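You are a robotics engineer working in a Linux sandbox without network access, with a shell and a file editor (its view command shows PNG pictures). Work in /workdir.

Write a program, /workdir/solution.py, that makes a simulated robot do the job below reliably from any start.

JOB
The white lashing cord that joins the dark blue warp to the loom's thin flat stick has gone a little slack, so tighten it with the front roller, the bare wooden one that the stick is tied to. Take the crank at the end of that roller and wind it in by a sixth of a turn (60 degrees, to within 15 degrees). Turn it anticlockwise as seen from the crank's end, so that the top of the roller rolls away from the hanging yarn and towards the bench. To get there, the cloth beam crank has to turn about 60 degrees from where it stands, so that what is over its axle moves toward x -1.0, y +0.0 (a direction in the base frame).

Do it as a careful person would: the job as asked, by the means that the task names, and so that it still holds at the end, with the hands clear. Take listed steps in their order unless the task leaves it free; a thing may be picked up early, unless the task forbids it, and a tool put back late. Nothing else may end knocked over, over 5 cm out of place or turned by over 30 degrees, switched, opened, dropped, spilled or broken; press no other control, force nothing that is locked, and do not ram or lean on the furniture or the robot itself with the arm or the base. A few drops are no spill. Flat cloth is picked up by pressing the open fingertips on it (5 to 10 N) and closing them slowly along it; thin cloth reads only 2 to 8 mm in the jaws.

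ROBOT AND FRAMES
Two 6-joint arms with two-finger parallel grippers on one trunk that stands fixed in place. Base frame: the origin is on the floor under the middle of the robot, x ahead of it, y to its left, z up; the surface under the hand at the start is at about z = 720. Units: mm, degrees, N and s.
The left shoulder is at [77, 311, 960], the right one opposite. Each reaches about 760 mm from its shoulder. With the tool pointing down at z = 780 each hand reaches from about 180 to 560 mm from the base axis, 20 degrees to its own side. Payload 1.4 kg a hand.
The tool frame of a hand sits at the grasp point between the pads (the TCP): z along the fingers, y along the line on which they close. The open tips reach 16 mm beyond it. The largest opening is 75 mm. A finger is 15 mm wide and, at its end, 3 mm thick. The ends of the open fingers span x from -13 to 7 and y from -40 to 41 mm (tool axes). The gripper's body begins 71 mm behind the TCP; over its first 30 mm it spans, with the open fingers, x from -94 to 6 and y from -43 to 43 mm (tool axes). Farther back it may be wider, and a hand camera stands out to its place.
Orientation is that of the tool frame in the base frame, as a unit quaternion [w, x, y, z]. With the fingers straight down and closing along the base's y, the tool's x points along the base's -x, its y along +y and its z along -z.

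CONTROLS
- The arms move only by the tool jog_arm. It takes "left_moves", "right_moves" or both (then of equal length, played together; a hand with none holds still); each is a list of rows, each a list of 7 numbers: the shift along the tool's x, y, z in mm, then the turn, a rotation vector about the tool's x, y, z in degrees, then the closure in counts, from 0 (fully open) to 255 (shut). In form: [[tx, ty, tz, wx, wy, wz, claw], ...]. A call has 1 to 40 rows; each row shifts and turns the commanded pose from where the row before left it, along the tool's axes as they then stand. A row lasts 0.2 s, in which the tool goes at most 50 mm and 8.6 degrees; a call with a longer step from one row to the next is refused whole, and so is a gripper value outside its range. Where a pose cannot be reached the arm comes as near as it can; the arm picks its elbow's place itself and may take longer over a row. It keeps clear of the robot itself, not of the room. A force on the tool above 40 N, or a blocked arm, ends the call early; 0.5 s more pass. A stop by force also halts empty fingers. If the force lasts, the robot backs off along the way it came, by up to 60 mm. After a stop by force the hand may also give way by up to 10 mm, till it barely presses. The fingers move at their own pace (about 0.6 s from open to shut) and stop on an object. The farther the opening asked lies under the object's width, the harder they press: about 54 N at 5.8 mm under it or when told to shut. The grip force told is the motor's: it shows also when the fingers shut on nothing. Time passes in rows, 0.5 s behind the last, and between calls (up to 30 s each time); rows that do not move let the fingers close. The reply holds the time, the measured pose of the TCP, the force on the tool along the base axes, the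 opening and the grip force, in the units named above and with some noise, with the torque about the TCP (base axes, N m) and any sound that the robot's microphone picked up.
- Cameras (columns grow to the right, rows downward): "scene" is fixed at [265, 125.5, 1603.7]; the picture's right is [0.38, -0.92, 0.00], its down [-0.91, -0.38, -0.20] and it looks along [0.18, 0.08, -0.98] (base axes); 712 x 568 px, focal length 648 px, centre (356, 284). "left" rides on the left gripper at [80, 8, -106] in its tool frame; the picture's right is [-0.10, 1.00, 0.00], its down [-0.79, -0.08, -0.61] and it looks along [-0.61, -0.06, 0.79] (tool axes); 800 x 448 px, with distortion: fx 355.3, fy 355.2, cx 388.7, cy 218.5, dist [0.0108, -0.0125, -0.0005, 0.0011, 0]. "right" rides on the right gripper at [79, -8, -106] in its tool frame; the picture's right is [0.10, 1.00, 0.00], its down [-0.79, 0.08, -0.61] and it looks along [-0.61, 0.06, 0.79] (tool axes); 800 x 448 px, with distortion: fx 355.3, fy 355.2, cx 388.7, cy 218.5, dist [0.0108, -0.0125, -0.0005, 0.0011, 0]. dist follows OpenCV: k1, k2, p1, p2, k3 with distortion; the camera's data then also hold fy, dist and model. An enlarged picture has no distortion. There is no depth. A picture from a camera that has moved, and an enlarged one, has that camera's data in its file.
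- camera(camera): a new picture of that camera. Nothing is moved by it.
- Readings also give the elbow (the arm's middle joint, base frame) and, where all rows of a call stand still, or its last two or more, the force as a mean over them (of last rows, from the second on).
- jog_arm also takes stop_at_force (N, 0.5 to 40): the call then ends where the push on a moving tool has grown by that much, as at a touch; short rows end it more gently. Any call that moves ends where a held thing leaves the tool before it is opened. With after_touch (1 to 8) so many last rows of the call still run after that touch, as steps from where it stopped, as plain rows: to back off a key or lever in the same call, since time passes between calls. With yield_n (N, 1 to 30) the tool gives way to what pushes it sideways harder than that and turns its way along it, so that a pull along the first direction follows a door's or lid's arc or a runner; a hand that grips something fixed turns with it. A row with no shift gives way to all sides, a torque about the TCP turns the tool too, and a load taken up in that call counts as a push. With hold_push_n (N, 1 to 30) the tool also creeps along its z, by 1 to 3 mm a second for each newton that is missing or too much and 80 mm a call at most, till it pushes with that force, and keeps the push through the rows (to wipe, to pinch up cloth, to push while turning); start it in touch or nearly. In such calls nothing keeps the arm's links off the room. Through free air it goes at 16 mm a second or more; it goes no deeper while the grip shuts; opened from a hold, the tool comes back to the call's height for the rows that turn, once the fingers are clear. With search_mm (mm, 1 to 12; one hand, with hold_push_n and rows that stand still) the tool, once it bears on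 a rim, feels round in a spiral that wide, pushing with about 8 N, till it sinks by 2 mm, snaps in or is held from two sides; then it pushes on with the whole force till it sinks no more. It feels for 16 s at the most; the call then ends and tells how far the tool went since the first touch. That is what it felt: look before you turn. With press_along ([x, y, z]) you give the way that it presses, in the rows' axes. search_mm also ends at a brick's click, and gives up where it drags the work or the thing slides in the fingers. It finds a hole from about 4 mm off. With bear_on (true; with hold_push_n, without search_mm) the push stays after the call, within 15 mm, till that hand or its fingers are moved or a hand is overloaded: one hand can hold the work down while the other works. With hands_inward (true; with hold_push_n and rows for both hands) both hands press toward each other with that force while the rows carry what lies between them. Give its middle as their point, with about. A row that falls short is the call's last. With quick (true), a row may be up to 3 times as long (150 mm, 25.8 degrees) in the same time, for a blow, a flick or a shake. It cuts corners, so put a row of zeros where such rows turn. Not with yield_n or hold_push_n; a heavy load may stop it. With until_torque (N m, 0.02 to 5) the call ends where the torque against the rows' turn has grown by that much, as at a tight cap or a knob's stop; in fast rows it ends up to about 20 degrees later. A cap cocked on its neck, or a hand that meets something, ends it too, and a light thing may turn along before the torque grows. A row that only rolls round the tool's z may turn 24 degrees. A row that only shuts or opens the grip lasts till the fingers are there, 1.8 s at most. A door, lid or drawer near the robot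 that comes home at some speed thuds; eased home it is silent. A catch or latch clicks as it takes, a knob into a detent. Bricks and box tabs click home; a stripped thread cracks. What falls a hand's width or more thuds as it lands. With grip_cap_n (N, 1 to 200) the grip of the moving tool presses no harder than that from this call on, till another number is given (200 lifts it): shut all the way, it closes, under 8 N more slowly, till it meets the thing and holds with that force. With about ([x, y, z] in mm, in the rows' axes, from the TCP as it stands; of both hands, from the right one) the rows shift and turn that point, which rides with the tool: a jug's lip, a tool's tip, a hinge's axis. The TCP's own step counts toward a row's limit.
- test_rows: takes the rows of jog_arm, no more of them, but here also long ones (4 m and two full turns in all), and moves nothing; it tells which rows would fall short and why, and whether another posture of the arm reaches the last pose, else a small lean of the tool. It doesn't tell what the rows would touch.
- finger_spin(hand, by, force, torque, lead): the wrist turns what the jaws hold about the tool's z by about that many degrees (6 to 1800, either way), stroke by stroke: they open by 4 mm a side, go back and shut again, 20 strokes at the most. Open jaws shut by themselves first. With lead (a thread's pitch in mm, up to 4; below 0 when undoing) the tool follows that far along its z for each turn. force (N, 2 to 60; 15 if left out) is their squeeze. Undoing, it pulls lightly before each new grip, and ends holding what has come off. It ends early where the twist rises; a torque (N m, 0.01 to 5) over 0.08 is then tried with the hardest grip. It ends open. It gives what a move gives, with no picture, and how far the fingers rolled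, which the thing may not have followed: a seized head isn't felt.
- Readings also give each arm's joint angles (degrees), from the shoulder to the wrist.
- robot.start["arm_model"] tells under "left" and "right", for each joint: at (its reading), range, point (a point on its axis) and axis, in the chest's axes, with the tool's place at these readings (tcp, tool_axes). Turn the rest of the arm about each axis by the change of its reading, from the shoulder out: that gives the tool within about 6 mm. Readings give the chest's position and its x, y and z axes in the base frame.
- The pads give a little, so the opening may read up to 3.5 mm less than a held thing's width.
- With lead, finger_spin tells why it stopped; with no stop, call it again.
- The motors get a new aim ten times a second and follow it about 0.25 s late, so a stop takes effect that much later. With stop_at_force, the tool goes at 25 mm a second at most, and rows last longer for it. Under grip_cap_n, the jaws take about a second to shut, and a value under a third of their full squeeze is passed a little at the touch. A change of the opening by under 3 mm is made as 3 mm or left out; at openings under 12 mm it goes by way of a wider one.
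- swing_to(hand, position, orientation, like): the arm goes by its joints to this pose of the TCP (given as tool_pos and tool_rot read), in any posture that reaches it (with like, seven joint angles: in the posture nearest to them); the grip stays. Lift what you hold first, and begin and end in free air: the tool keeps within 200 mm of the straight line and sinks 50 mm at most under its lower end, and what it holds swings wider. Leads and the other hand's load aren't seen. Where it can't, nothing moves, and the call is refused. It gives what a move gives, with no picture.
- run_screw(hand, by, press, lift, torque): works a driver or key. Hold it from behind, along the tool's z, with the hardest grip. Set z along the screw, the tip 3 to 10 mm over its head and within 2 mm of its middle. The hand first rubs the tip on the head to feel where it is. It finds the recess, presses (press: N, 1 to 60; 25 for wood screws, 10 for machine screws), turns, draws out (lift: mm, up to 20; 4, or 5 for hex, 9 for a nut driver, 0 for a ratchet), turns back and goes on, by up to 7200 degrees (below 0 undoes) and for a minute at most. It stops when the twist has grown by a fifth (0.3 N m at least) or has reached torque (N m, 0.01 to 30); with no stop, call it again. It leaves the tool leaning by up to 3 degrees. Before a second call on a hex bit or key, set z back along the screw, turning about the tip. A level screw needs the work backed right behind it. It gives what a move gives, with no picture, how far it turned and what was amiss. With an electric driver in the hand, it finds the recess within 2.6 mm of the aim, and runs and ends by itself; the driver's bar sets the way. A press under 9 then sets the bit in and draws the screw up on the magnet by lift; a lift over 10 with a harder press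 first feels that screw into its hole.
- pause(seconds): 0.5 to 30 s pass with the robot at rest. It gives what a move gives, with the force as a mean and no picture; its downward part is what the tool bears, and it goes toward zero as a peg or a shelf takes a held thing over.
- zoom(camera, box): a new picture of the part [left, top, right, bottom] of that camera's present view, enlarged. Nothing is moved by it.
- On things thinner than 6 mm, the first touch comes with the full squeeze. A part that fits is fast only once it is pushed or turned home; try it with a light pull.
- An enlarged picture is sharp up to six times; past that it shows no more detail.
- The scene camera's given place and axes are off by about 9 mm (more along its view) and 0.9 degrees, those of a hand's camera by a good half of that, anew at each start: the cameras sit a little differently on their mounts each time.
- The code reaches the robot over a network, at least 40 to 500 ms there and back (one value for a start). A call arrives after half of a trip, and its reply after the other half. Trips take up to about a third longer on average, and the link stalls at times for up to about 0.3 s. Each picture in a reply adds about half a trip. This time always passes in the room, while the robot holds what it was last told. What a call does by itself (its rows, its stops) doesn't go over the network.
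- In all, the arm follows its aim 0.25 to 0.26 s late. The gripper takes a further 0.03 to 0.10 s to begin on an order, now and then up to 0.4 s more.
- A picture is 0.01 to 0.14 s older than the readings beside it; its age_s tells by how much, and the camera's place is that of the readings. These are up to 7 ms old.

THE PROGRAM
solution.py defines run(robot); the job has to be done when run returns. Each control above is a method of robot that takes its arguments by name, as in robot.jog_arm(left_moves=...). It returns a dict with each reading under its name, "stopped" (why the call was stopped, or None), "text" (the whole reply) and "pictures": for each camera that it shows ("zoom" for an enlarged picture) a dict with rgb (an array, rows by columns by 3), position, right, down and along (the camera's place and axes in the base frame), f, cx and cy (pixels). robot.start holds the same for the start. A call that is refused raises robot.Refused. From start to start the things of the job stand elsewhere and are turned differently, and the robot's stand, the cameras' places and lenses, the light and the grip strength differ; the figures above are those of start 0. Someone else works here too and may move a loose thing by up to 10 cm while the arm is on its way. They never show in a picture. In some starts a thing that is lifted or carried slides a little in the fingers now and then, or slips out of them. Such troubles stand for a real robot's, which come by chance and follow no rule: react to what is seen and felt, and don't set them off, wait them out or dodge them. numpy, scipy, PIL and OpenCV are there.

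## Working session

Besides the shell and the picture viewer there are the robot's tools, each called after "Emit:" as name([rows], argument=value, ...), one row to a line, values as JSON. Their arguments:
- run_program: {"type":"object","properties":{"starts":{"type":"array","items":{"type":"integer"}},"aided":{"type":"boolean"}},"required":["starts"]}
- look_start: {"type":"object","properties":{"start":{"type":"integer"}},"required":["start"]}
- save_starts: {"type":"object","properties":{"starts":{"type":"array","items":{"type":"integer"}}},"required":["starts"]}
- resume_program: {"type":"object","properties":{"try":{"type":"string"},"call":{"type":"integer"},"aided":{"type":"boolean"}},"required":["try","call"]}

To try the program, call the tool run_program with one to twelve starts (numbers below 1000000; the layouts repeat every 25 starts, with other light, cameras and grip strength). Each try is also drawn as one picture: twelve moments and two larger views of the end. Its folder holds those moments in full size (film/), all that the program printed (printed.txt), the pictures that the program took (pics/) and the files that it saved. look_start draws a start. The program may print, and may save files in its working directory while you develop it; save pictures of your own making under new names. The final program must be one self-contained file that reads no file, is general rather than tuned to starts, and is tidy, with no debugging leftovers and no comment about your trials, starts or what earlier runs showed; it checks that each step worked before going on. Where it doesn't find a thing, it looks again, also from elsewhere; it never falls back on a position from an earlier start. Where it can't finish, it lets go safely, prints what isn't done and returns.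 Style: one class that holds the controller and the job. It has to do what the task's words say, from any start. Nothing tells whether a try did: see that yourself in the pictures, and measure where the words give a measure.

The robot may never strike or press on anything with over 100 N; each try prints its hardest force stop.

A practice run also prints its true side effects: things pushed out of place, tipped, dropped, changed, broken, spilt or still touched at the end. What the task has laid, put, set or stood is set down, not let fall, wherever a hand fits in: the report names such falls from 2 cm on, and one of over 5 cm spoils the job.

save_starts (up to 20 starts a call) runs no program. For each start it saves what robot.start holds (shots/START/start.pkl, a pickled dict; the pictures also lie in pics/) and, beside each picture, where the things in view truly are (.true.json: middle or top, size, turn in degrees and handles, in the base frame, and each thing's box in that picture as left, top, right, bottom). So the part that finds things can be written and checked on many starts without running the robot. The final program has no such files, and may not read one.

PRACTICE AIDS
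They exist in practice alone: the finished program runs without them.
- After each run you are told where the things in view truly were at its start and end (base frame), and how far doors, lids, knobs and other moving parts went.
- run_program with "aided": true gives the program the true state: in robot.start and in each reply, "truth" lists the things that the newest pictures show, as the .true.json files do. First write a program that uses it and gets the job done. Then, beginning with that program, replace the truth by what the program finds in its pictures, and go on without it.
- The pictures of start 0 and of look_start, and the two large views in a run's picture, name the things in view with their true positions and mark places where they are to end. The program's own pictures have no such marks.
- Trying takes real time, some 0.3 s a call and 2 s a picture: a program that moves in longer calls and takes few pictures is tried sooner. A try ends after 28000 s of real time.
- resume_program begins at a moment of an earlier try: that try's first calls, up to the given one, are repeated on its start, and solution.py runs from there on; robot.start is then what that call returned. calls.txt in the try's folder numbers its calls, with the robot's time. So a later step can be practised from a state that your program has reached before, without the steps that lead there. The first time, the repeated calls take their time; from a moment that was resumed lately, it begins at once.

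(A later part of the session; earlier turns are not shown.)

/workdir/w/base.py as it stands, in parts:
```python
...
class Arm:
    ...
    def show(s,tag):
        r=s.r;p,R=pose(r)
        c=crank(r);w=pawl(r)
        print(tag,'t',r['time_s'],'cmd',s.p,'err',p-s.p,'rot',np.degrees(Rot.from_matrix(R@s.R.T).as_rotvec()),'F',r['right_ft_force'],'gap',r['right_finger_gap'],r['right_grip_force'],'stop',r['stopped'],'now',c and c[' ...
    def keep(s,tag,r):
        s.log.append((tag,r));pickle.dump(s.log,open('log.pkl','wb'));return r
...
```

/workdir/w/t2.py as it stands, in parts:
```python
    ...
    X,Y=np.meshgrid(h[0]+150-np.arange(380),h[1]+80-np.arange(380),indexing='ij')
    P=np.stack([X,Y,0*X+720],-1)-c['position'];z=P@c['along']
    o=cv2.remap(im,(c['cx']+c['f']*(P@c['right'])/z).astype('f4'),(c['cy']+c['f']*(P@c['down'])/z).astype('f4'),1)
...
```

View /workdir/w/a.png

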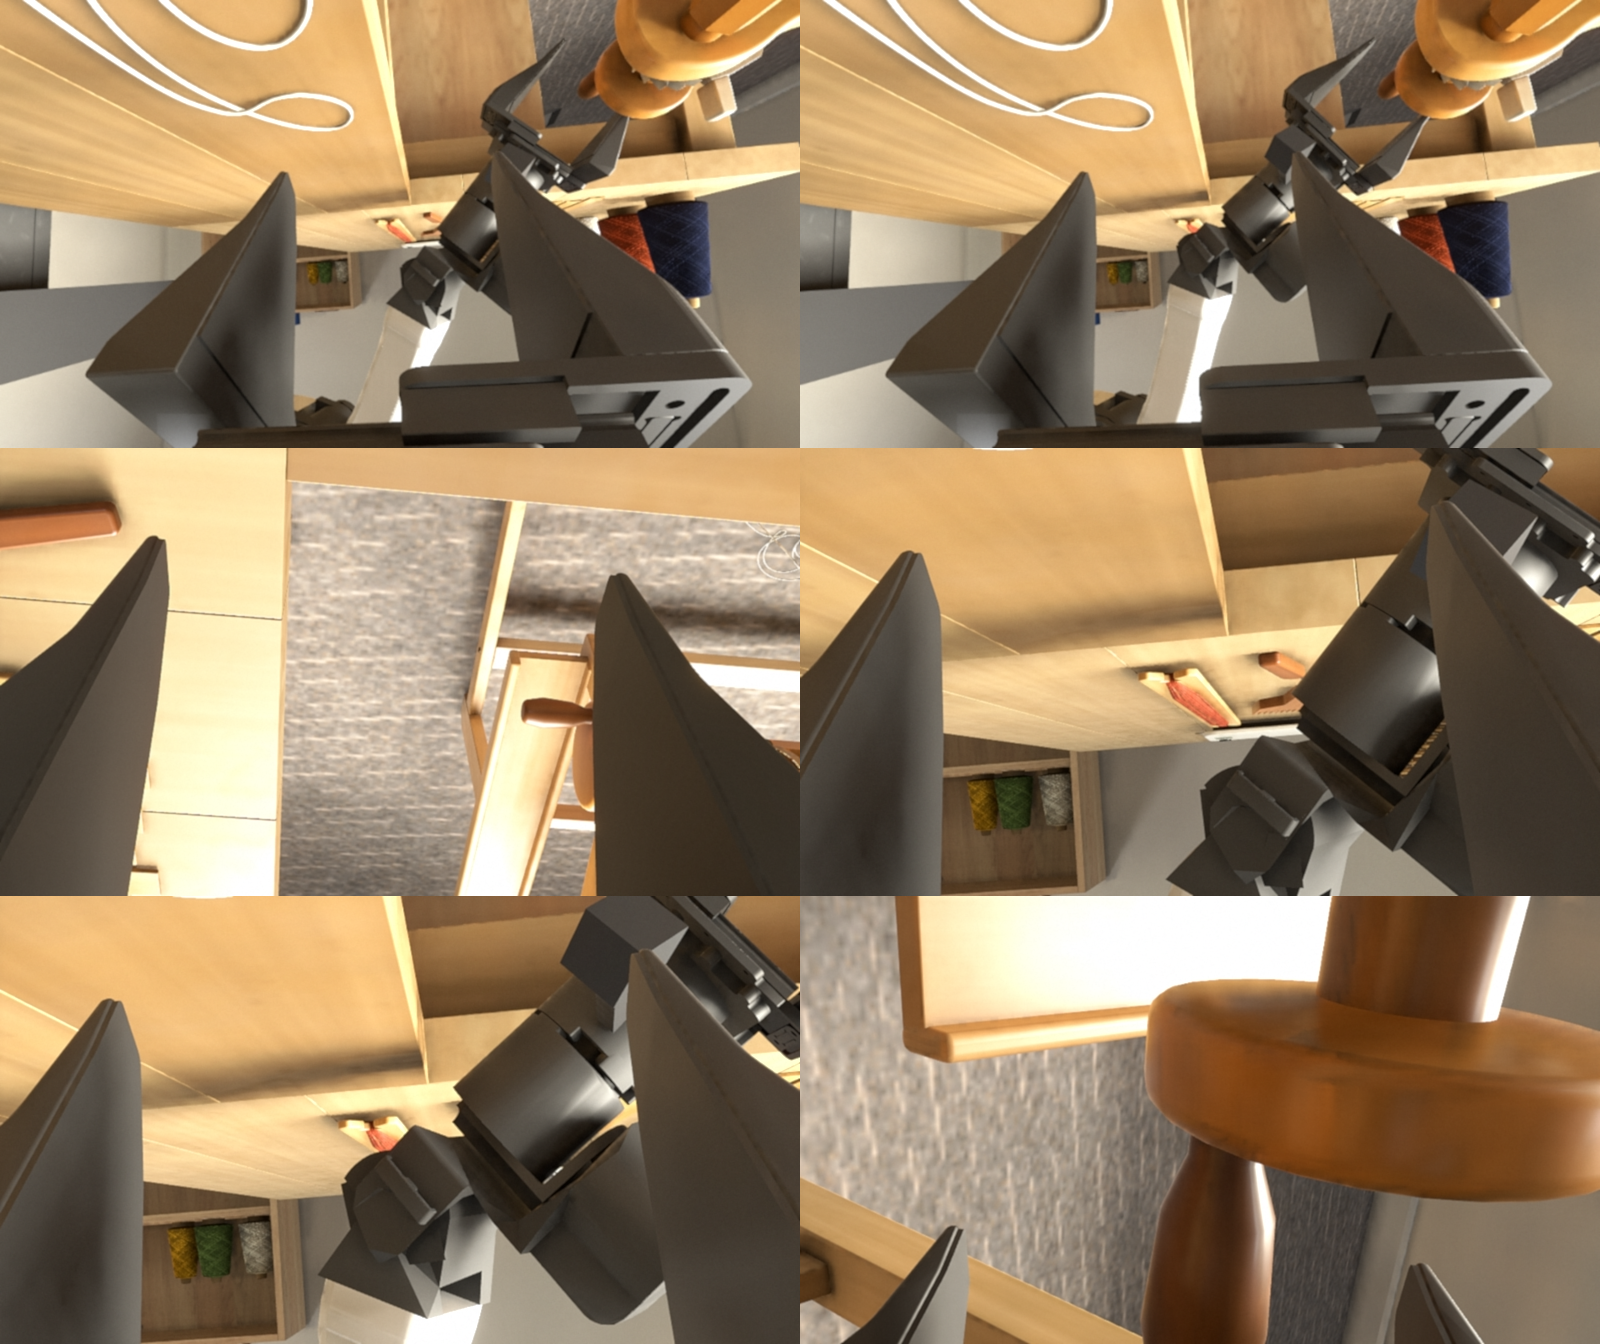

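```bash
cd /workdir; cat > w/vis.py <<'EOF'
import numpy as np, cv2, pickle, glob
from scipy.spatial.transform import Rotation as Rot
from scipy.optimize import least_squares
from scipy.ndimage import map_coordinates
np.set_printoptions(precision=2,suppress=True,linewidth=200)
BASE=np.array([[1.,0,0],[0,0,-1],[0,1,0]])  # columns u v a
D0=dict(Rd=33.,T=15.,fil=3.,Rh=12.,r0=5.,s1=12.,r1=8.5,s2=28.,r2=10.,s3=41.,r3=7.7,L=43.,r4=5.)
def parts(D):
    f=D['fil'];k=f*(1-.7071)
    disc=[(0,D['Rd']-f),(-k,D['Rd']-k),(-f,D['Rd']),(-D['T']+f,D['Rd']),(-D['T']+k,D['Rd']-k),(-D['T'],D['Rd']-f)]
    peg=[(0,D['r0']),(D['s1'],D['r1']),(D['s2'],D['r2']),(D['s3'],D['r3']),(D['L'],D['r4'])]
    hub=[(-D['T'],D['Rh']),(-D['T']-20,D['Rh'])]
    ph=np.linspace(0,2*np.pi,48,endpoint=False)
    return [np.concatenate([np.c_[o+r*np.cos(ph),r*np.sin(ph),s+0*ph] for s,r in pr]) for pr,o in((disc,0),(peg,24),(hub,0))]
def place(x,P):
    M=Rot.from_rotvec(np.radians([x[3],0,x[4]])).as_matrix()@BASE@Rot.from_rotvec([0,0,np.radians(x[5])]).as_matrix()
    return x[:3]+P@M.T
def proj(c,P):
    d=P-c['position'];z=d@c['along']
    return np.stack([c['cx']+c['f']*(d@c['right'])/z,c['cy']+c['f']*(d@c['down'])/z],-1)
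def outline(c,x,PP,step=1.5):
    k=c['f']/((x[:3]-c['position'])@c['along']);out=[];hulls=[];off=0
    for P in PP:
        q=proj(c,place(x,P)).astype('f4');i=cv2.convexHull(q,returnPoints=False)[:,0];j=np.roll(i,-1)
        e=q[j]-q[i];l=np.linalg.norm(e,axis=1)+1e-9;cum=np.r_[0,np.cumsum(l)]
        t=np.arange(0,cum[-1],step*k);s=np.searchsorted(cum,t,'right')-1;s=np.minimum(s,len(l)-1);w=(t-cum[s])/l[s]
        n=np.c_[e[s,1],-e[s,0]]/l[s,None]
        out.append((i[s]+off,j[s]+off,w,n,q[i[s]]+w[:,None]*e[s]));hulls.append(q[i]);off+=len(P)
    A=np.concatenate(PP);res=[]
    for a,(i,j,w,n,q) in enumerate(out):
        ok=np.ones(len(w),bool)
        for b,h in enumerate(hulls):
            if a!=b:
                e=np.roll(h,-1,0)-h;m=np.c_[e[:,1],-e[:,0]]/(np.linalg.norm(e,axis=1)[:,None]+1e-9)
                ok&=(q@m.T-(h*m).sum(1)).max(1)>1.0*k
        if a==2: ok&=(A[i,2]!=A[j,2])
        res.append((i[ok],j[ok],w[ok],n[ok],q[ok],np.full(ok.sum(),a)))
    return [np.concatenate(z) for z in zip(*res)]+[k]
def feat(rgb,sig=1.0):
    L=np.log(cv2.GaussianBlur(rgb.astype('f4'),(0,0),sig)+30)
    return np.dstack([1.5*(L[...,0]-L[...,1]),L[...,1]-L[...,2],.4*L.mean(2)])
def edges(F,q,n,span):
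    t=np.arange(-np.ceil(span)-1,np.ceil(span)+1.01,.5);tan=n[:,::-1]*[1,-1];prof=0
    for o in(-1.5,0,1.5):
        s=(q[:,None]+o*tan[:,None]+t[None,:,None]*n[:,None]).astype('f4')
        prof=prof+cv2.remap(F,s[...,0],s[...,1],cv2.INTER_LINEAR,borderMode=cv2.BORDER_REPLICATE)/3
    g=np.linalg.norm(prof[:,2:]-prof[:,:-2],axis=2);t=t[1:-1]
    peak=np.zeros_like(g);peak[:,1:-1]=g[:,1:-1]*(g[:,1:-1]>=g[:,2:])*(g[:,1:-1]>=g[:,:-2])
    b=np.clip((peak*np.exp(-.5*(t/span*1.5)**2)).argmax(1),1,len(t)-2);r=np.arange(len(q))
    l,m,h=g[r,b-1],g[r,b],g[r,b+1]
    d=t[b]+.25*np.clip((l-h)/np.minimum(l-2*m+h,-1e-6),-1,1)
    ins=(q>2).all(1)&(q<np.array(F.shape[1::-1])-3).all(1)
    return d,peak[r,b]*ins,ins
def refine(c,x,D,F=None,spans=(6,4,3,2,1.5,1.2,1.2),sig=4.):
    PP=parts(D);A=np.concatenate(PP);x=np.array(x,float)
    if F is None: F=feat(c['rgb'])
    for sp in spans:
        i,j,w,n,q,part,k=outline(c,x,PP);P=A[i]*(1-w[:,None])+A[j]*w[:,None]
        d,g,ins=edges(F,q,n,max(sp*k,2));tgt=q+d[:,None]*n;wt=np.clip(g/.04,0,1)
        for it in range(4):
            q0=proj(c,place(x,P));r=((tgt-q0)*n).sum(1)/k
            J=np.stack([((proj(c,place(x+.01*e,P))-q0)*n).sum(1)/.01/k for e in np.eye(6)],1)
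            W=wt/(1+(r/(sp*.25))**2)**2/.5**2
            pr=np.array([0,0,0,1/sig**2,1/sig**2,0]);damp=np.diag([1e-3,1e-3,1e-3,0,0,2e-3])
            H=J.T@(J*W[:,None])+np.diag(pr)
            x=x+np.linalg.solve(H+damp,J.T@(W*r)-pr*x)
    good=(abs(r)<.6)&(g>.015)
    return x,dict(q=[good[(part==a)&ins].mean() if((part==a)&ins).any() else 0 for a in range(3)],sd=np.sqrt(np.diag(np.linalg.inv(H+damp))),i=i,j=j,w=w,n=n,tgt=tgt,wt=wt,k=k,r=r,pts=q0,good=good,part=part)
def orient(F,k):
    F=cv2.GaussianBlur(F,(0,0),max(.3,.6*k));gx=cv2.Sobel(F,-1,1,0)*k/8;gy=cv2.Sobel(F,-1,0,1)*k/8
    xx,yy,xy=(gx*gx).sum(2),(gy*gy).sum(2),(gx*gy).sum(2);t=xx+yy+.03**2
    return cv2.GaussianBlur(np.dstack([(xx-yy)/t,2*xy/t]),(0,0),1.2*k)
def search(c,O,x0,D,reach,depths,angles):
    PP=parts(D);best=[]
    ray=x0[:3]-c['position'];ray=ray/np.linalg.norm(ray)
    for dz in depths:
        for th in angles:
            x=np.r_[x0[:3]+dz*ray,x0[3:5],th];i,j,w,n,q,part,k=outline(c,x,PP,2.5)
            m=int(reach*k);q=np.rint(q).astype(int);lo=q.min(0);sz=q.max(0)-lo+1
            T=np.zeros((sz[1],sz[0],2),'f4');wt=np.where(part==1,1.5,1);wt=wt/wt.sum()
            np.add.at(T,(q[:,1]-lo[1],q[:,0]-lo[0]),np.c_[n[:,0]**2-n[:,1]**2,2*n[:,0]*n[:,1]]*wt[:,None])
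            win=cv2.warpAffine(O,np.float32([[1,0,m-lo[0]],[0,1,m-lo[1]]]),(int(sz[0]+2*m),int(sz[1]+2*m)),flags=cv2.INTER_NEAREST)
            _,s,_,(u,v)=cv2.minMaxLoc(cv2.matchTemplate(win,T,cv2.TM_CCORR))
            x[:3]+=((u-m)*c['right']+(v-m)*c['down'])/k;best.append((s,x))
    return sorted(best,key=lambda b:-b[0])
def flat(c):
    if 'dist' in c and np.any(c['dist']):
        K=np.array([[c['f'],0,c['cx']],[0,c['fy'],c['cy']],[0,0,1]]);K2=K.copy();K2[1,1]=c['f']
        c=dict(c,rgb=cv2.undistort(c['rgb'],K,np.array(c['dist']),None,K2));del c['dist']
    return c
def draw(c,info,size=420):
    im=c['rgb'][...,::-1];p=info['pts'];m=(p.min(0)+p.max(0))/2;s=size/(1.25*np.ptp(p,axis=0).max())
    o=cv2.warpAffine(np.ascontiguousarray(im),np.float32([[s,0,size/2-s*m[0]],[0,s,size/2-s*m[1]]]),(size,size),flags=cv2.INTER_CUBIC)
    for q,g in zip(p,info['good']): cv2.circle(o,tuple(np.rint(((q-m)*s+size/2)*8).astype(int).tolist()),10,(0,255,0) if g else(255,0,255),-1,cv2.LINE_AA,3)
    return o
def sheet(ims,cols,fn):
    ims=ims+[0*ims[0]]*(-len(ims)%cols);cv2.imwrite(fn,np.vstack([np.hstack(ims[k:k+cols]) for k in range(0,len(ims),cols)]))
def truth(r):
    t=r.get('truth',[]);t=t if isinstance(t,list) else t['things']
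    return next((a for a in t if 'crank' in a['name']),None)
def load(pat):
    for f in sorted(glob.glob(pat)):
        for tag,r in pickle.load(open(f,'rb')):
            t=truth(r)
            if t is None or tag=='start': continue
            (name,c),=r['pictures'].items()
            yield f.split('/')[1],tag,name,flat(c),np.array([t['pivot'][0],t['pivot'][1]-400+2,t['pivot'][2],0,0,270+t['now']]),r
EOF
cat > w/t3.py <<'EOF'
import sys;sys.path.insert(0,'w')
from vis import *
import time
ims=[];keep=[]
for run,tag,name,c,xt,r in load('runs/006_*/log.pkl'):
    if tag not in('zoom0','zoom1','far','near','in','open','out','far1'): continue
    t=time.time();F=feat(c['rgb']);k=c['f']/((xt[:3]-c['position'])@c['along'])
    b=search(c,orient(F,k),xt,D0,35,(-20,-10,0,10,20) if name!='zoom' else(0,),[xt[5]])
    x,info=refine(c,b[0][1],D0,F)
    print(run,tag,round(b[0][0],2),x-xt,np.array(info['q']),round(time.time()-t,2))
    ims.append(draw(c,info,240));keep.append((run,tag,c,x,xt))
sheet(ims,8,'w/a.png');pickle.dump(keep,open('w/fits.pkl','wb'))
EOF
python3 w/t3.py
```

```text
Traceback (most recent call last):
  File "/workdir/w/t3.py", line 8, in <module>
    b=search(c,orient(F,k),xt,D0,35,(-20,-10,0,10,20) if name!='zoom' else(0,),[xt[5]])
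  File "/workdir/w/vis.py", line 83, in search
    _,s,_,(u,v)=cv2.minMaxLoc(cv2.matchTemplate(win,T,cv2.TM_CCORR))
                              ~~~~~~~~~~~~~~~~~^^^^^^^^^^^^^^^^^^^^
cv2.error: OpenCV(4.12.0) /io/opencv/modules/imgproc/src/templmatch.cpp:1168: error: (-215:Assertion failed) (depth == CV_8U || depth == CV_32F) && type == _templ.type() && _img.dims() <= 2 in function 'matchTemplate'
```

View /workdir/w/a.png

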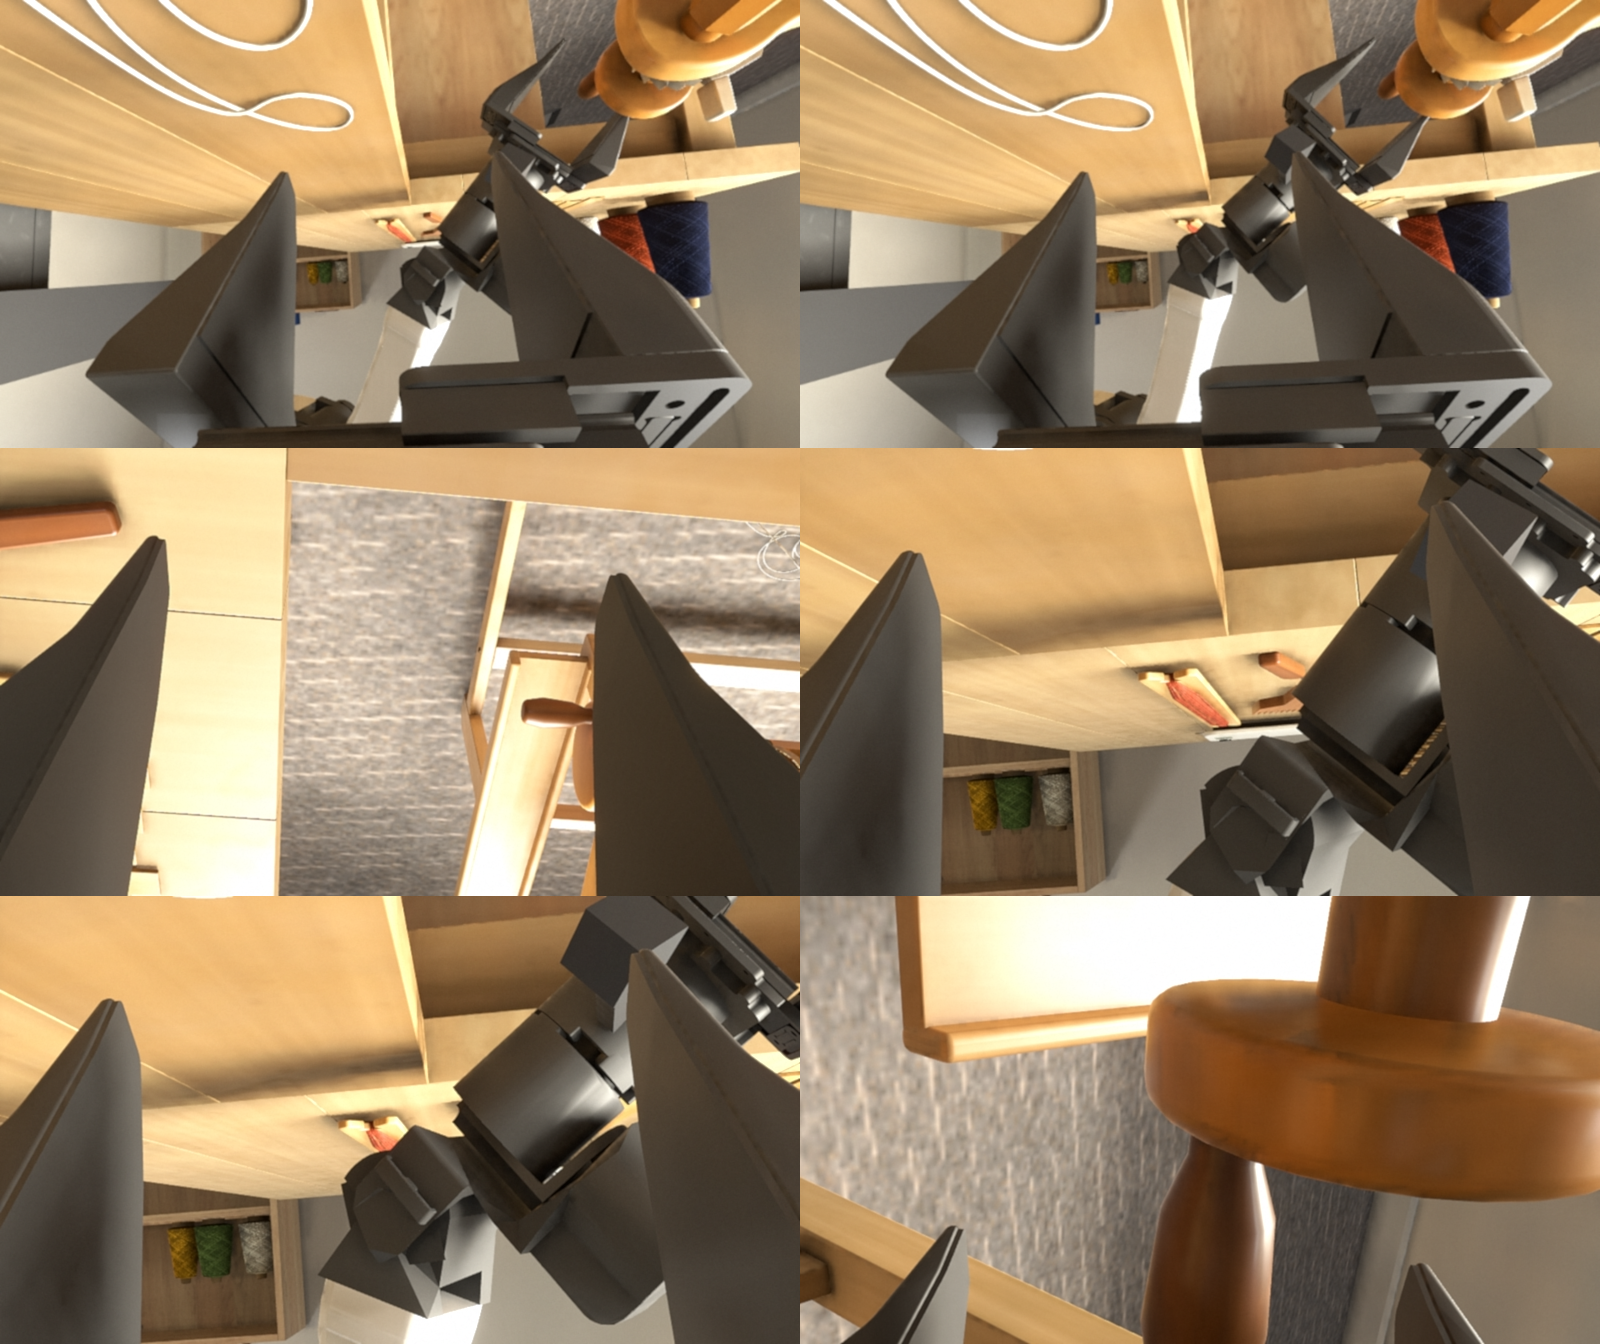

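```bash
cd /workdir; sed -i 's|2\*xy/t\]),(0,0),1.2\*k)|2*xy/t]).astype("f4"),(0,0),1.2*k)|' w/vis.py; python3 w/t3.py
```

```text
006_start11 zoom0 0.64 [  2.34  16.41 -41.42   0.17  -0.29   2.82] [0.82 0.62 1.  ] 0.1
006_start11 far 0.49 [ 23.09  -6.22 -20.89   7.18  -3.09 -18.13] [0.58 0.9  0.09] 0.05
006_start11 near 0.44 [  5.96 -10.28   0.27  -1.68  -1.24   0.73] [0.37 0.48 0.37] 0.06
006_start11 in 0.37 [  9.05 -12.33   0.79   5.84  -1.61   3.63] [0.82 0.51 0.8 ] 0.07
006_start11 open 0.34 [  6.88 -12.75   2.85   5.94  -1.71   4.81] [0.93 0.6  0.28] 0.09
006_start11 out 0.37 [10.11 -9.63  3.9   1.76 -3.35 23.84] [0.59 0.46 0.97] 0.06
006_start11 far1 0.44 [ 18.95   0.32 -12.05   3.25   1.81  -3.54] [0.35 0.57 0.5 ] 0.06
006_start11 zoom1 0.61 [  6.51  15.26 -51.93   0.37  -0.12  -0.27] [0.82 0.75 1.  ] 0.06
006_start17 zoom0 0.55 [-16.28  16.36 -11.85   0.41   0.01   9.2 ] [0.81 0.62 0.69] 0.07
006_start17 far 0.66 [ 0.17  2.3   0.87  0.48  0.07 14.37] [0.82 0.49 0.5 ] 0.05
006_start17 near 0.62 [ 0.75 -1.31  1.31  0.51  0.45 10.05] [0.76 0.47 0.93] 0.06
006_start17 in 0.52 [ 1.14 -3.65  0.81  1.1   1.02  4.4 ] [0.78 0.58 0.96] 0.07
006_start17 open 0.47 [-0.48 -3.84  2.64  1.12  0.46  6.2 ] [0.96 0.63 0.85] 0.09
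006_start17 out 0.61 [ 2.83  0.43 -2.45  0.95  1.5   4.32] [0.74 0.81 0.55] 0.06
006_start17 far1 0.66 [-3.15  5.18  3.47  0.28  0.    3.4 ] [0.94 0.41 0.5 ] 0.05
006_start17 zoom1 0.55 [ -9.65  11.64 -29.61   1.36   0.45   0.48] [0.77 0.8  0.75] 0.06
006_start22 zoom0 0.65 [-12.41  -2.97  -8.01  -0.78  -0.18   4.39] [0.79 0.63 1.  ] 0.06
006_start22 far 0.62 [  0.77 -11.86 -25.26  -0.83  -4.    14.65] [0.87 0.44 0.5 ] 0.05
006_start22 near 0.61 [  6.15  -8.77 -21.3   -0.43  -3.2   10.75] [0.81 0.6  0.64] 0.06
006_start22 in 0.57 [  8.84  -6.77 -19.07  -0.03  -2.8    5.52] [0.8  0.6  0.56] 0.07
006_start22 open 0.58 [  8.3   -6.66 -17.22   2.08  -3.72   2.09] [0.82 0.82 0.65] 0.08
006_start22 out 0.59 [ 13.08  -7.87 -28.67   0.83  -2.72  -5.17] [0.65 0.72 0.62] 0.06
006_start22 far1 0.65 [ -1.1   -9.35 -23.9   -0.69  -4.07  -0.79] [0.9  0.43 0.52] 0.05
006_start22 zoom1 0.62 [ -9.02  -3.95 -16.22  -0.57  -0.    -0.53] [0.8  0.79 1.  ] 0.06
006_start4 zoom0 0.6 [-2.32 12.27  8.67 -0.42  0.8   4.46] [0.9  0.42 0.69] 0.06
006_start4 far 0.64 [ 5.99 10.3   5.48  1.39  0.21  6.58] [0.68 0.44 0.88] 0.05
006_start4 near 0.64 [ 7.1   6.29  0.31  2.27  0.11 -9.82] [0.7  0.75 0.57] 0.06
006_start4 in 0.57 [-3.49  5.79  8.13  1.    0.06 -6.07] [0.86 0.48 0.93] 0.07
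006_start4 open 0.54 [-4.15  4.87  6.59  1.94  0.04  9.07] [0.88 0.67 0.89] 0.09
006_start4 out 0.55 [1.45 9.51 4.83 1.13 1.2  6.69] [0.65 0.59 0.62] 0.06
006_start4 far1 0.66 [-1.07 13.42 11.38  0.7  -0.49  5.03] [0.85 0.38 0.78] 0.06
006_start4 zoom1 0.59 [  2.23   6.08 -16.73   1.29   1.81  -3.36] [0.72 0.6  0.33] 0.06
006_start6 zoom0 0.58 [  2.08  -9.04 -18.58   0.23  -1.07   2.23] [0.64 0.75 0.79] 0.06
006_start6 far 0.59 [  4.04   9.64  10.01   5.07  -1.73 -16.53] [0.58 0.81 0.  ] 0.05
006_start6 near 0.52 [-6.65  7.37 18.93  2.46  1.01 -4.06] [0.61 0.71 0.56] 0.06
006_start6 in 0.37 [-8.31  3.77 17.39  5.    0.33 -8.04] [0.63 0.98 0.62] 0.07
006_start6 open 0.22 [ 0.06  3.79 31.77  1.54 -1.99  5.56] [0.75 0.47 0.97] 0.1
006_start6 out 0.37 [19.55  6.88  3.79  2.32 -2.92 20.91] [0.53 0.61 0.  ] 0.07
006_start6 far1 0.37 [-3.92 19.47 15.81  1.97 -2.09 19.53] [0.77 0.98 0.  ] 0.06
006_start6 zoom1 0.56 [  2.11  -9.73 -20.94   0.55  -0.81   1.08] [0.62 0.75 0.86] 0.06
006_start8 zoom0 0.63 [  5.01  -5.89 -31.36  -0.27   0.02   4.34] [0.76 0.67 1.  ] 0.06
006_start8 far 0.64 [ 0.87  4.93  9.92  0.08 -0.77 12.34] [0.74 0.54 0.92] 0.05
006_start8 near 0.67 [  5.07   1.65   1.39   1.51  -0.6  -10.01] [0.69 0.81 0.5 ] 0.06
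006_start8 in 0.57 [-4.6   2.83  8.98  0.16 -0.25 -4.34] [0.8  0.48 0.96] 0.07
006_start8 open 0.58 [-6.51  3.77  8.44  1.61 -0.66  8.8 ] [0.85 0.8  0.74] 0.09
006_start8 out 0.59 [-0.73  5.7   5.92  0.29  0.53  6.54] [0.7  0.73 0.57] 0.06
006_start8 far1 0.65 [-2.42  8.14 12.82 -0.15 -0.81  4.5 ] [0.82 0.39 0.93] 0.05
006_start8 zoom1 0.61 [ 10.69  -7.25 -43.29  -0.08   0.26  -0.64] [0.81 0.82 1.  ] 0.06
```

View /workdir/w/a.png

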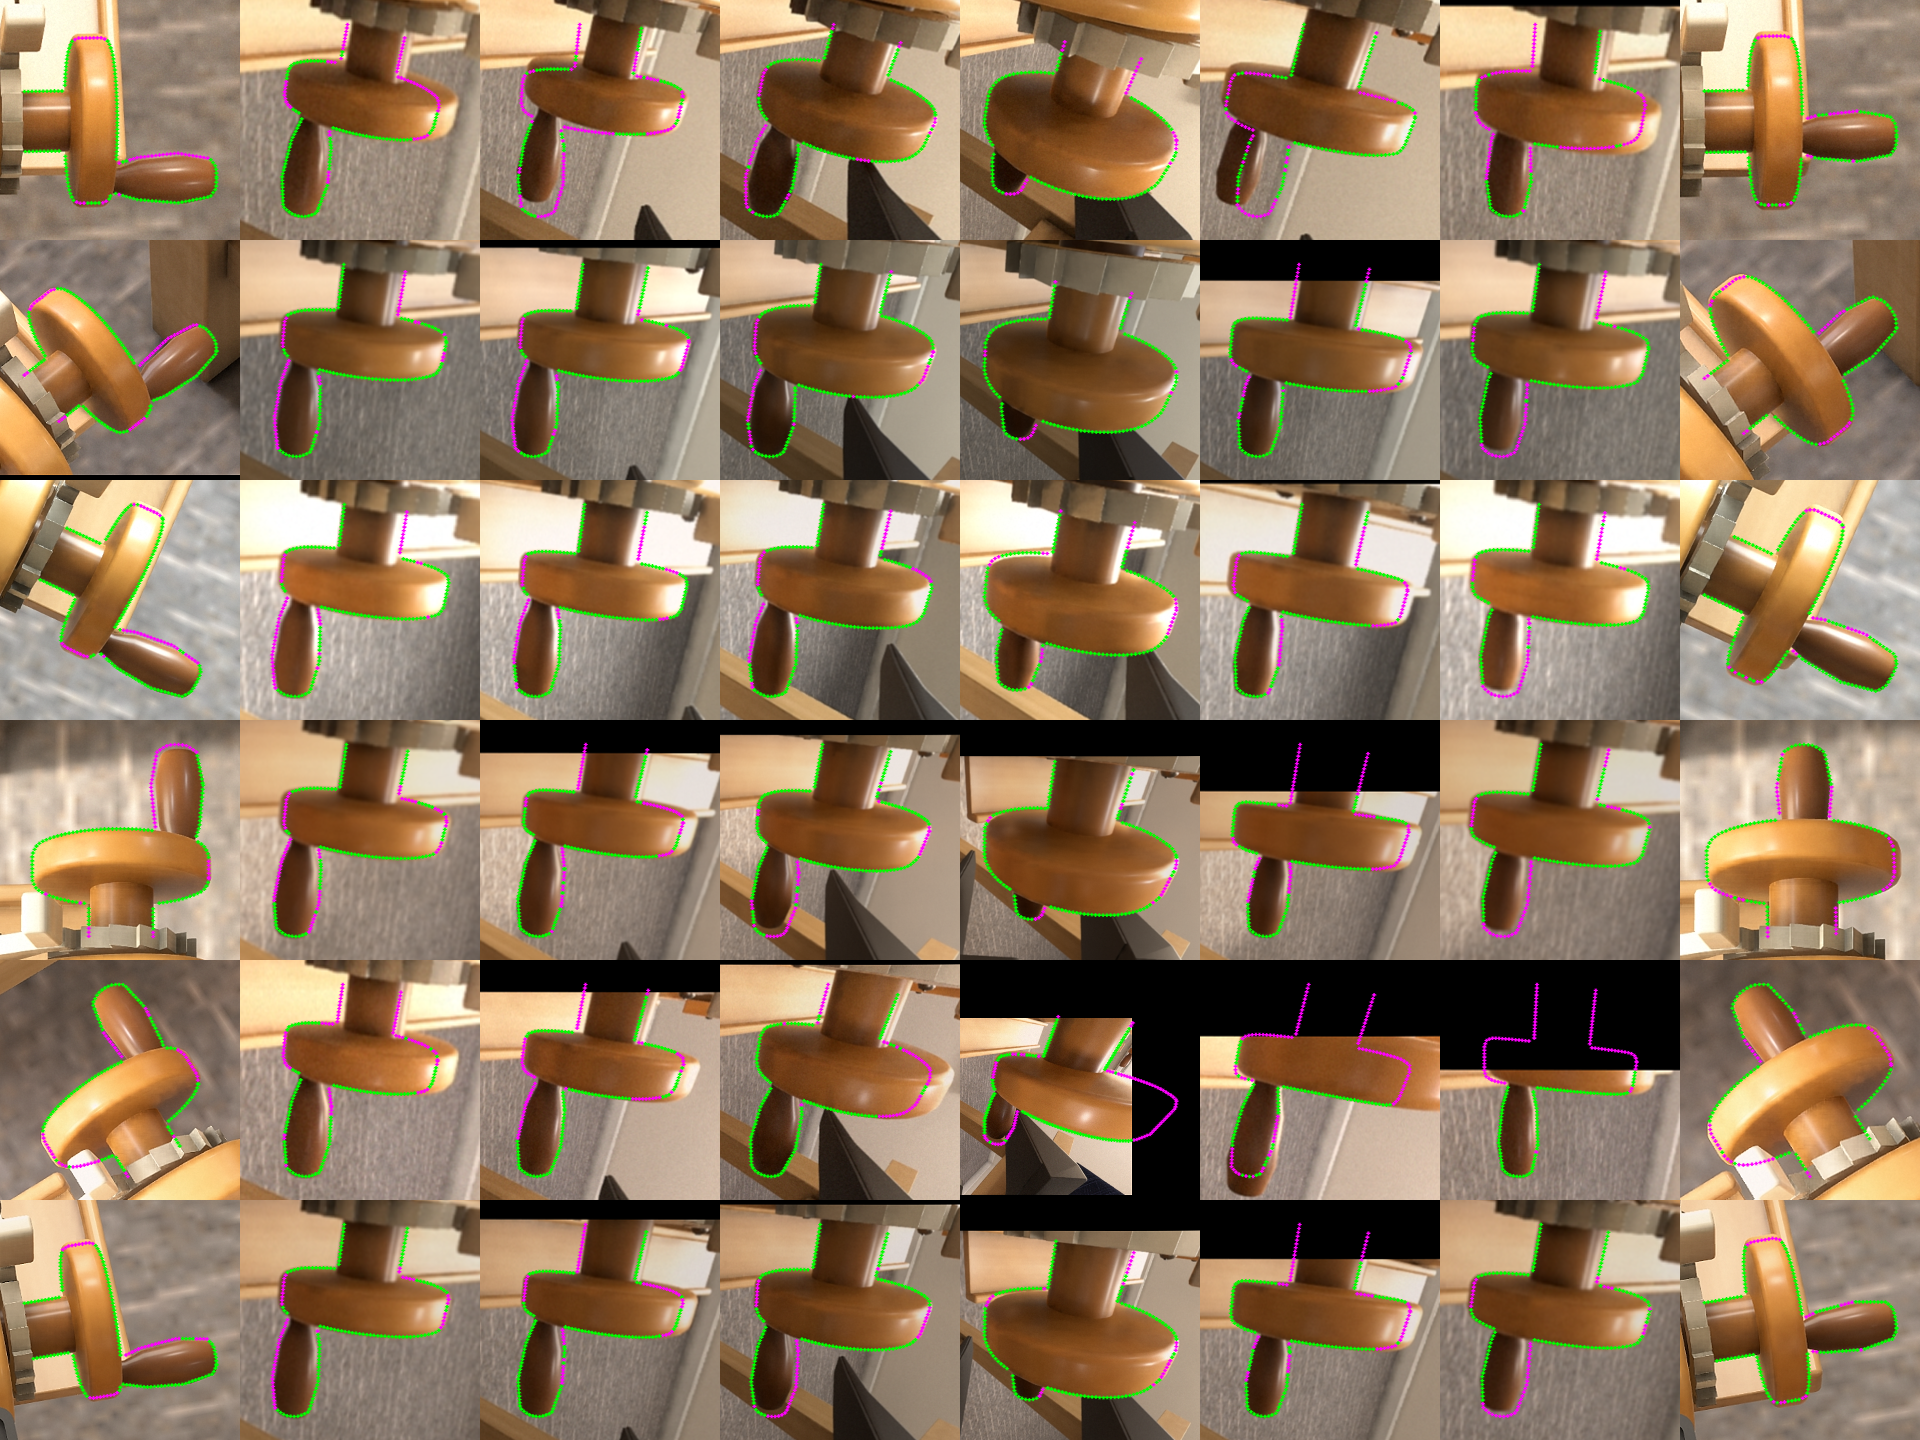

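```bash
cd /workdir; cat > w/t4.py <<'EOF'
import sys;sys.path.insert(0,'w')
from vis import *
keep=[k for k in pickle.load(open('w/fits.pkl','rb')) if k[1].startswith('zoom')]
D=dict(D0);names=list(D);X=[k[3].copy() for k in keep];Fs=[feat(k[2]['rgb']) for k in keep]
for rnd in range(7):
    sp=[3,2.5,2,1.5,1.2,1,1][rnd]
    obs=[]
    PP=parts(D)
    for k,x,F in zip(keep,X,Fs):
        i,j,w,n,q,part,kk=outline(k[2],x,PP,1.);d,g,ins=edges(F,q,n,sp*kk);obs.append((i,j,w,n,q+d[:,None]*n,np.clip(g/.04,0,1),kk))
    def res(v):
        A=np.concatenate(parts(dict(zip(names,v))));o=[]
        for m,(k,(i,j,w,n,t,wt,kk)) in enumerate(zip(keep,obs)):
            x=v[len(names)+6*m:][:6];P=A[i]*(1-w[:,None])+A[j]*w[:,None]
            o+=[((t-proj(k[2],place(x,P)))*n).sum(1)/kk*np.sqrt(wt),(x-k[4])/[15,15,10,.7,.7,.7]*.15]
        o.append((v[:len(names)]-[D0[a] for a in names])*.01)
        return np.concatenate(o)
    s=least_squares(res,np.r_[[D[a] for a in names],np.concatenate(X)],loss='cauchy',f_scale=sp*.2,max_nfev=15)
    D=dict(zip(names,s.x));X=list(s.x[len(names):].reshape(-1,6))
    print({a:round(float(b),2) for a,b in D.items()})
ims=[]
for k,x in zip(keep,X):
    x2,info=refine(k[2],x,D);print(k[0],k[1],x-k[4],x2-k[4],np.array(info['q']),info['sd'][5]);ims.append(draw(k[2],info,400))
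sheet(ims,4,'w/a.png');pickle.dump(D,open('w/D.pkl','wb'))
EOF
python3 w/t4.py
```

```text
{'Rd': 33.93, 'T': 14.35, 'fil': 3.57, 'Rh': 11.86, 'r0': 3.47, 's1': 12.66, 'r1': 7.88, 's2': 29.58, 'r2': 9.29, 's3': 40.48, 'r3': 7.32, 'L': 41.92, 'r4': 5.68}
{'Rd': 33.89, 'T': 14.06, 'fil': 3.17, 'Rh': 11.83, 'r0': 3.27, 's1': 12.57, 'r1': 7.84, 's2': 30.52, 'r2': 9.31, 's3': 40.68, 'r3': 7.19, 'L': 41.99, 'r4': 5.87}
{'Rd': 33.9, 'T': 14.03, 'fil': 3.12, 'Rh': 11.81, 'r0': 3.3, 's1': 12.63, 'r1': 7.85, 's2': 30.6, 'r2': 9.31, 's3': 40.72, 'r3': 7.18, 'L': 42.01, 'r4': 5.88}
{'Rd': 33.89, 'T': 14.01, 'fil': 3.09, 'Rh': 11.8, 'r0': 3.3, 's1': 12.58, 'r1': 7.84, 's2': 30.58, 'r2': 9.31, 's3': 40.72, 'r3': 7.17, 'L': 42.0, 'r4': 5.88}
{'Rd': 33.89, 'T': 14.01, 'fil': 3.06, 'Rh': 11.8, 'r0': 3.31, 's1': 12.59, 'r1': 7.85, 's2': 30.58, 'r2': 9.31, 's3': 40.7, 'r3': 7.17, 'L': 42.0, 'r4': 5.88}
{'Rd': 33.87, 'T': 13.99, 'fil': 3.02, 'Rh': 11.79, 'r0': 3.31, 's1': 12.59, 'r1': 7.85, 's2': 30.57, 'r2': 9.3, 's3': 40.7, 'r3': 7.17, 'L': 41.99, 'r4': 5.86}
{'Rd': 33.88, 'T': 14.01, 'fil': 3.03, 'Rh': 11.79, 'r0': 3.3, 's1': 12.57, 'r1': 7.84, 's2': 30.56, 'r2': 9.31, 's3': 40.7, 'r3': 7.17, 'L': 41.99, 'r4': 5.85}
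006_start11 zoom0 [ -8.17  19.91 -14.28   0.44  -0.04  -0.46] [ -8.05  19.88 -14.59   0.44  -0.03  -0.7 ] [1. 1. 1.] 2.2372170713904875
006_start11 zoom1 [ -8.34  19.98 -13.83   0.47  -0.06   0.04] [ -8.24  19.95 -14.08   0.46  -0.06   0.04] [0.99 1.   1.  ] 0.41831540057621525
006_start17 zoom0 [-15.46  16.31 -13.84   0.81   0.53   1.18] [-15.58  16.38 -13.54   0.79   0.53   1.31] [0.98 1.   0.73] 1.4440153016485833
006_start17 zoom1 [-15.19  16.17 -14.41   0.92   0.46  -0.93] [-15.18  16.16 -14.43   0.89   0.47  -0.91] [1.   1.   0.67] 0.4969844481624591
006_start22 zoom0 [-20.03  -0.21  10.77  -0.51   0.15   0.98] [-20.23  -0.16  11.24  -0.52   0.12   1.46] [1.   0.95 1.  ] 2.4199256082295526
006_start22 zoom1 [-19.58  -0.32   9.71  -0.43   0.15  -0.4 ] [-19.49  -0.35   9.5   -0.43   0.17  -0.44] [0.99 1.   1.  ] 0.4435419394144661
006_start4 zoom0 [-0.31  8.71 -7.38  0.74  0.98 -0.59] [-0.31  8.72 -7.36  0.75  1.   -0.7 ] [0.99 1.   0.69] 1.1262833448928236
006_start4 zoom1 [-0.29  8.6  -7.77  0.69  0.88  0.17] [-0.27  8.53 -8.02  0.69  0.87  0.23] [0.98 1.   0.69] 0.49352902036577684
006_start6 zoom0 [ 2.73 -4.26 -4.38  0.18 -0.45  0.67] [ 2.74 -4.23 -4.29  0.18 -0.48  0.71] [0.91 1.   0.79] 0.8787392658882567
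006_start6 zoom1 [ 2.75 -4.28 -4.51  0.06 -0.6   0.53] [ 2.77 -4.21 -4.32  0.05 -0.6   0.51] [0.91 1.   0.8 ] 0.5626376773925729
006_start8 zoom0 [-6.22 -2.61 -6.99  0.04  0.31  0.24] [-6.21 -2.61 -7.03  0.03  0.31  0.36] [0.99 1.   1.  ] 2.2486001041440904
006_start8 zoom1 [-6.1  -2.63 -7.34  0.06  0.29  0.03] [-6.06 -2.64 -7.41  0.05  0.3   0.  ] [0.99 1.   1.  ] 0.4117374937885237
```

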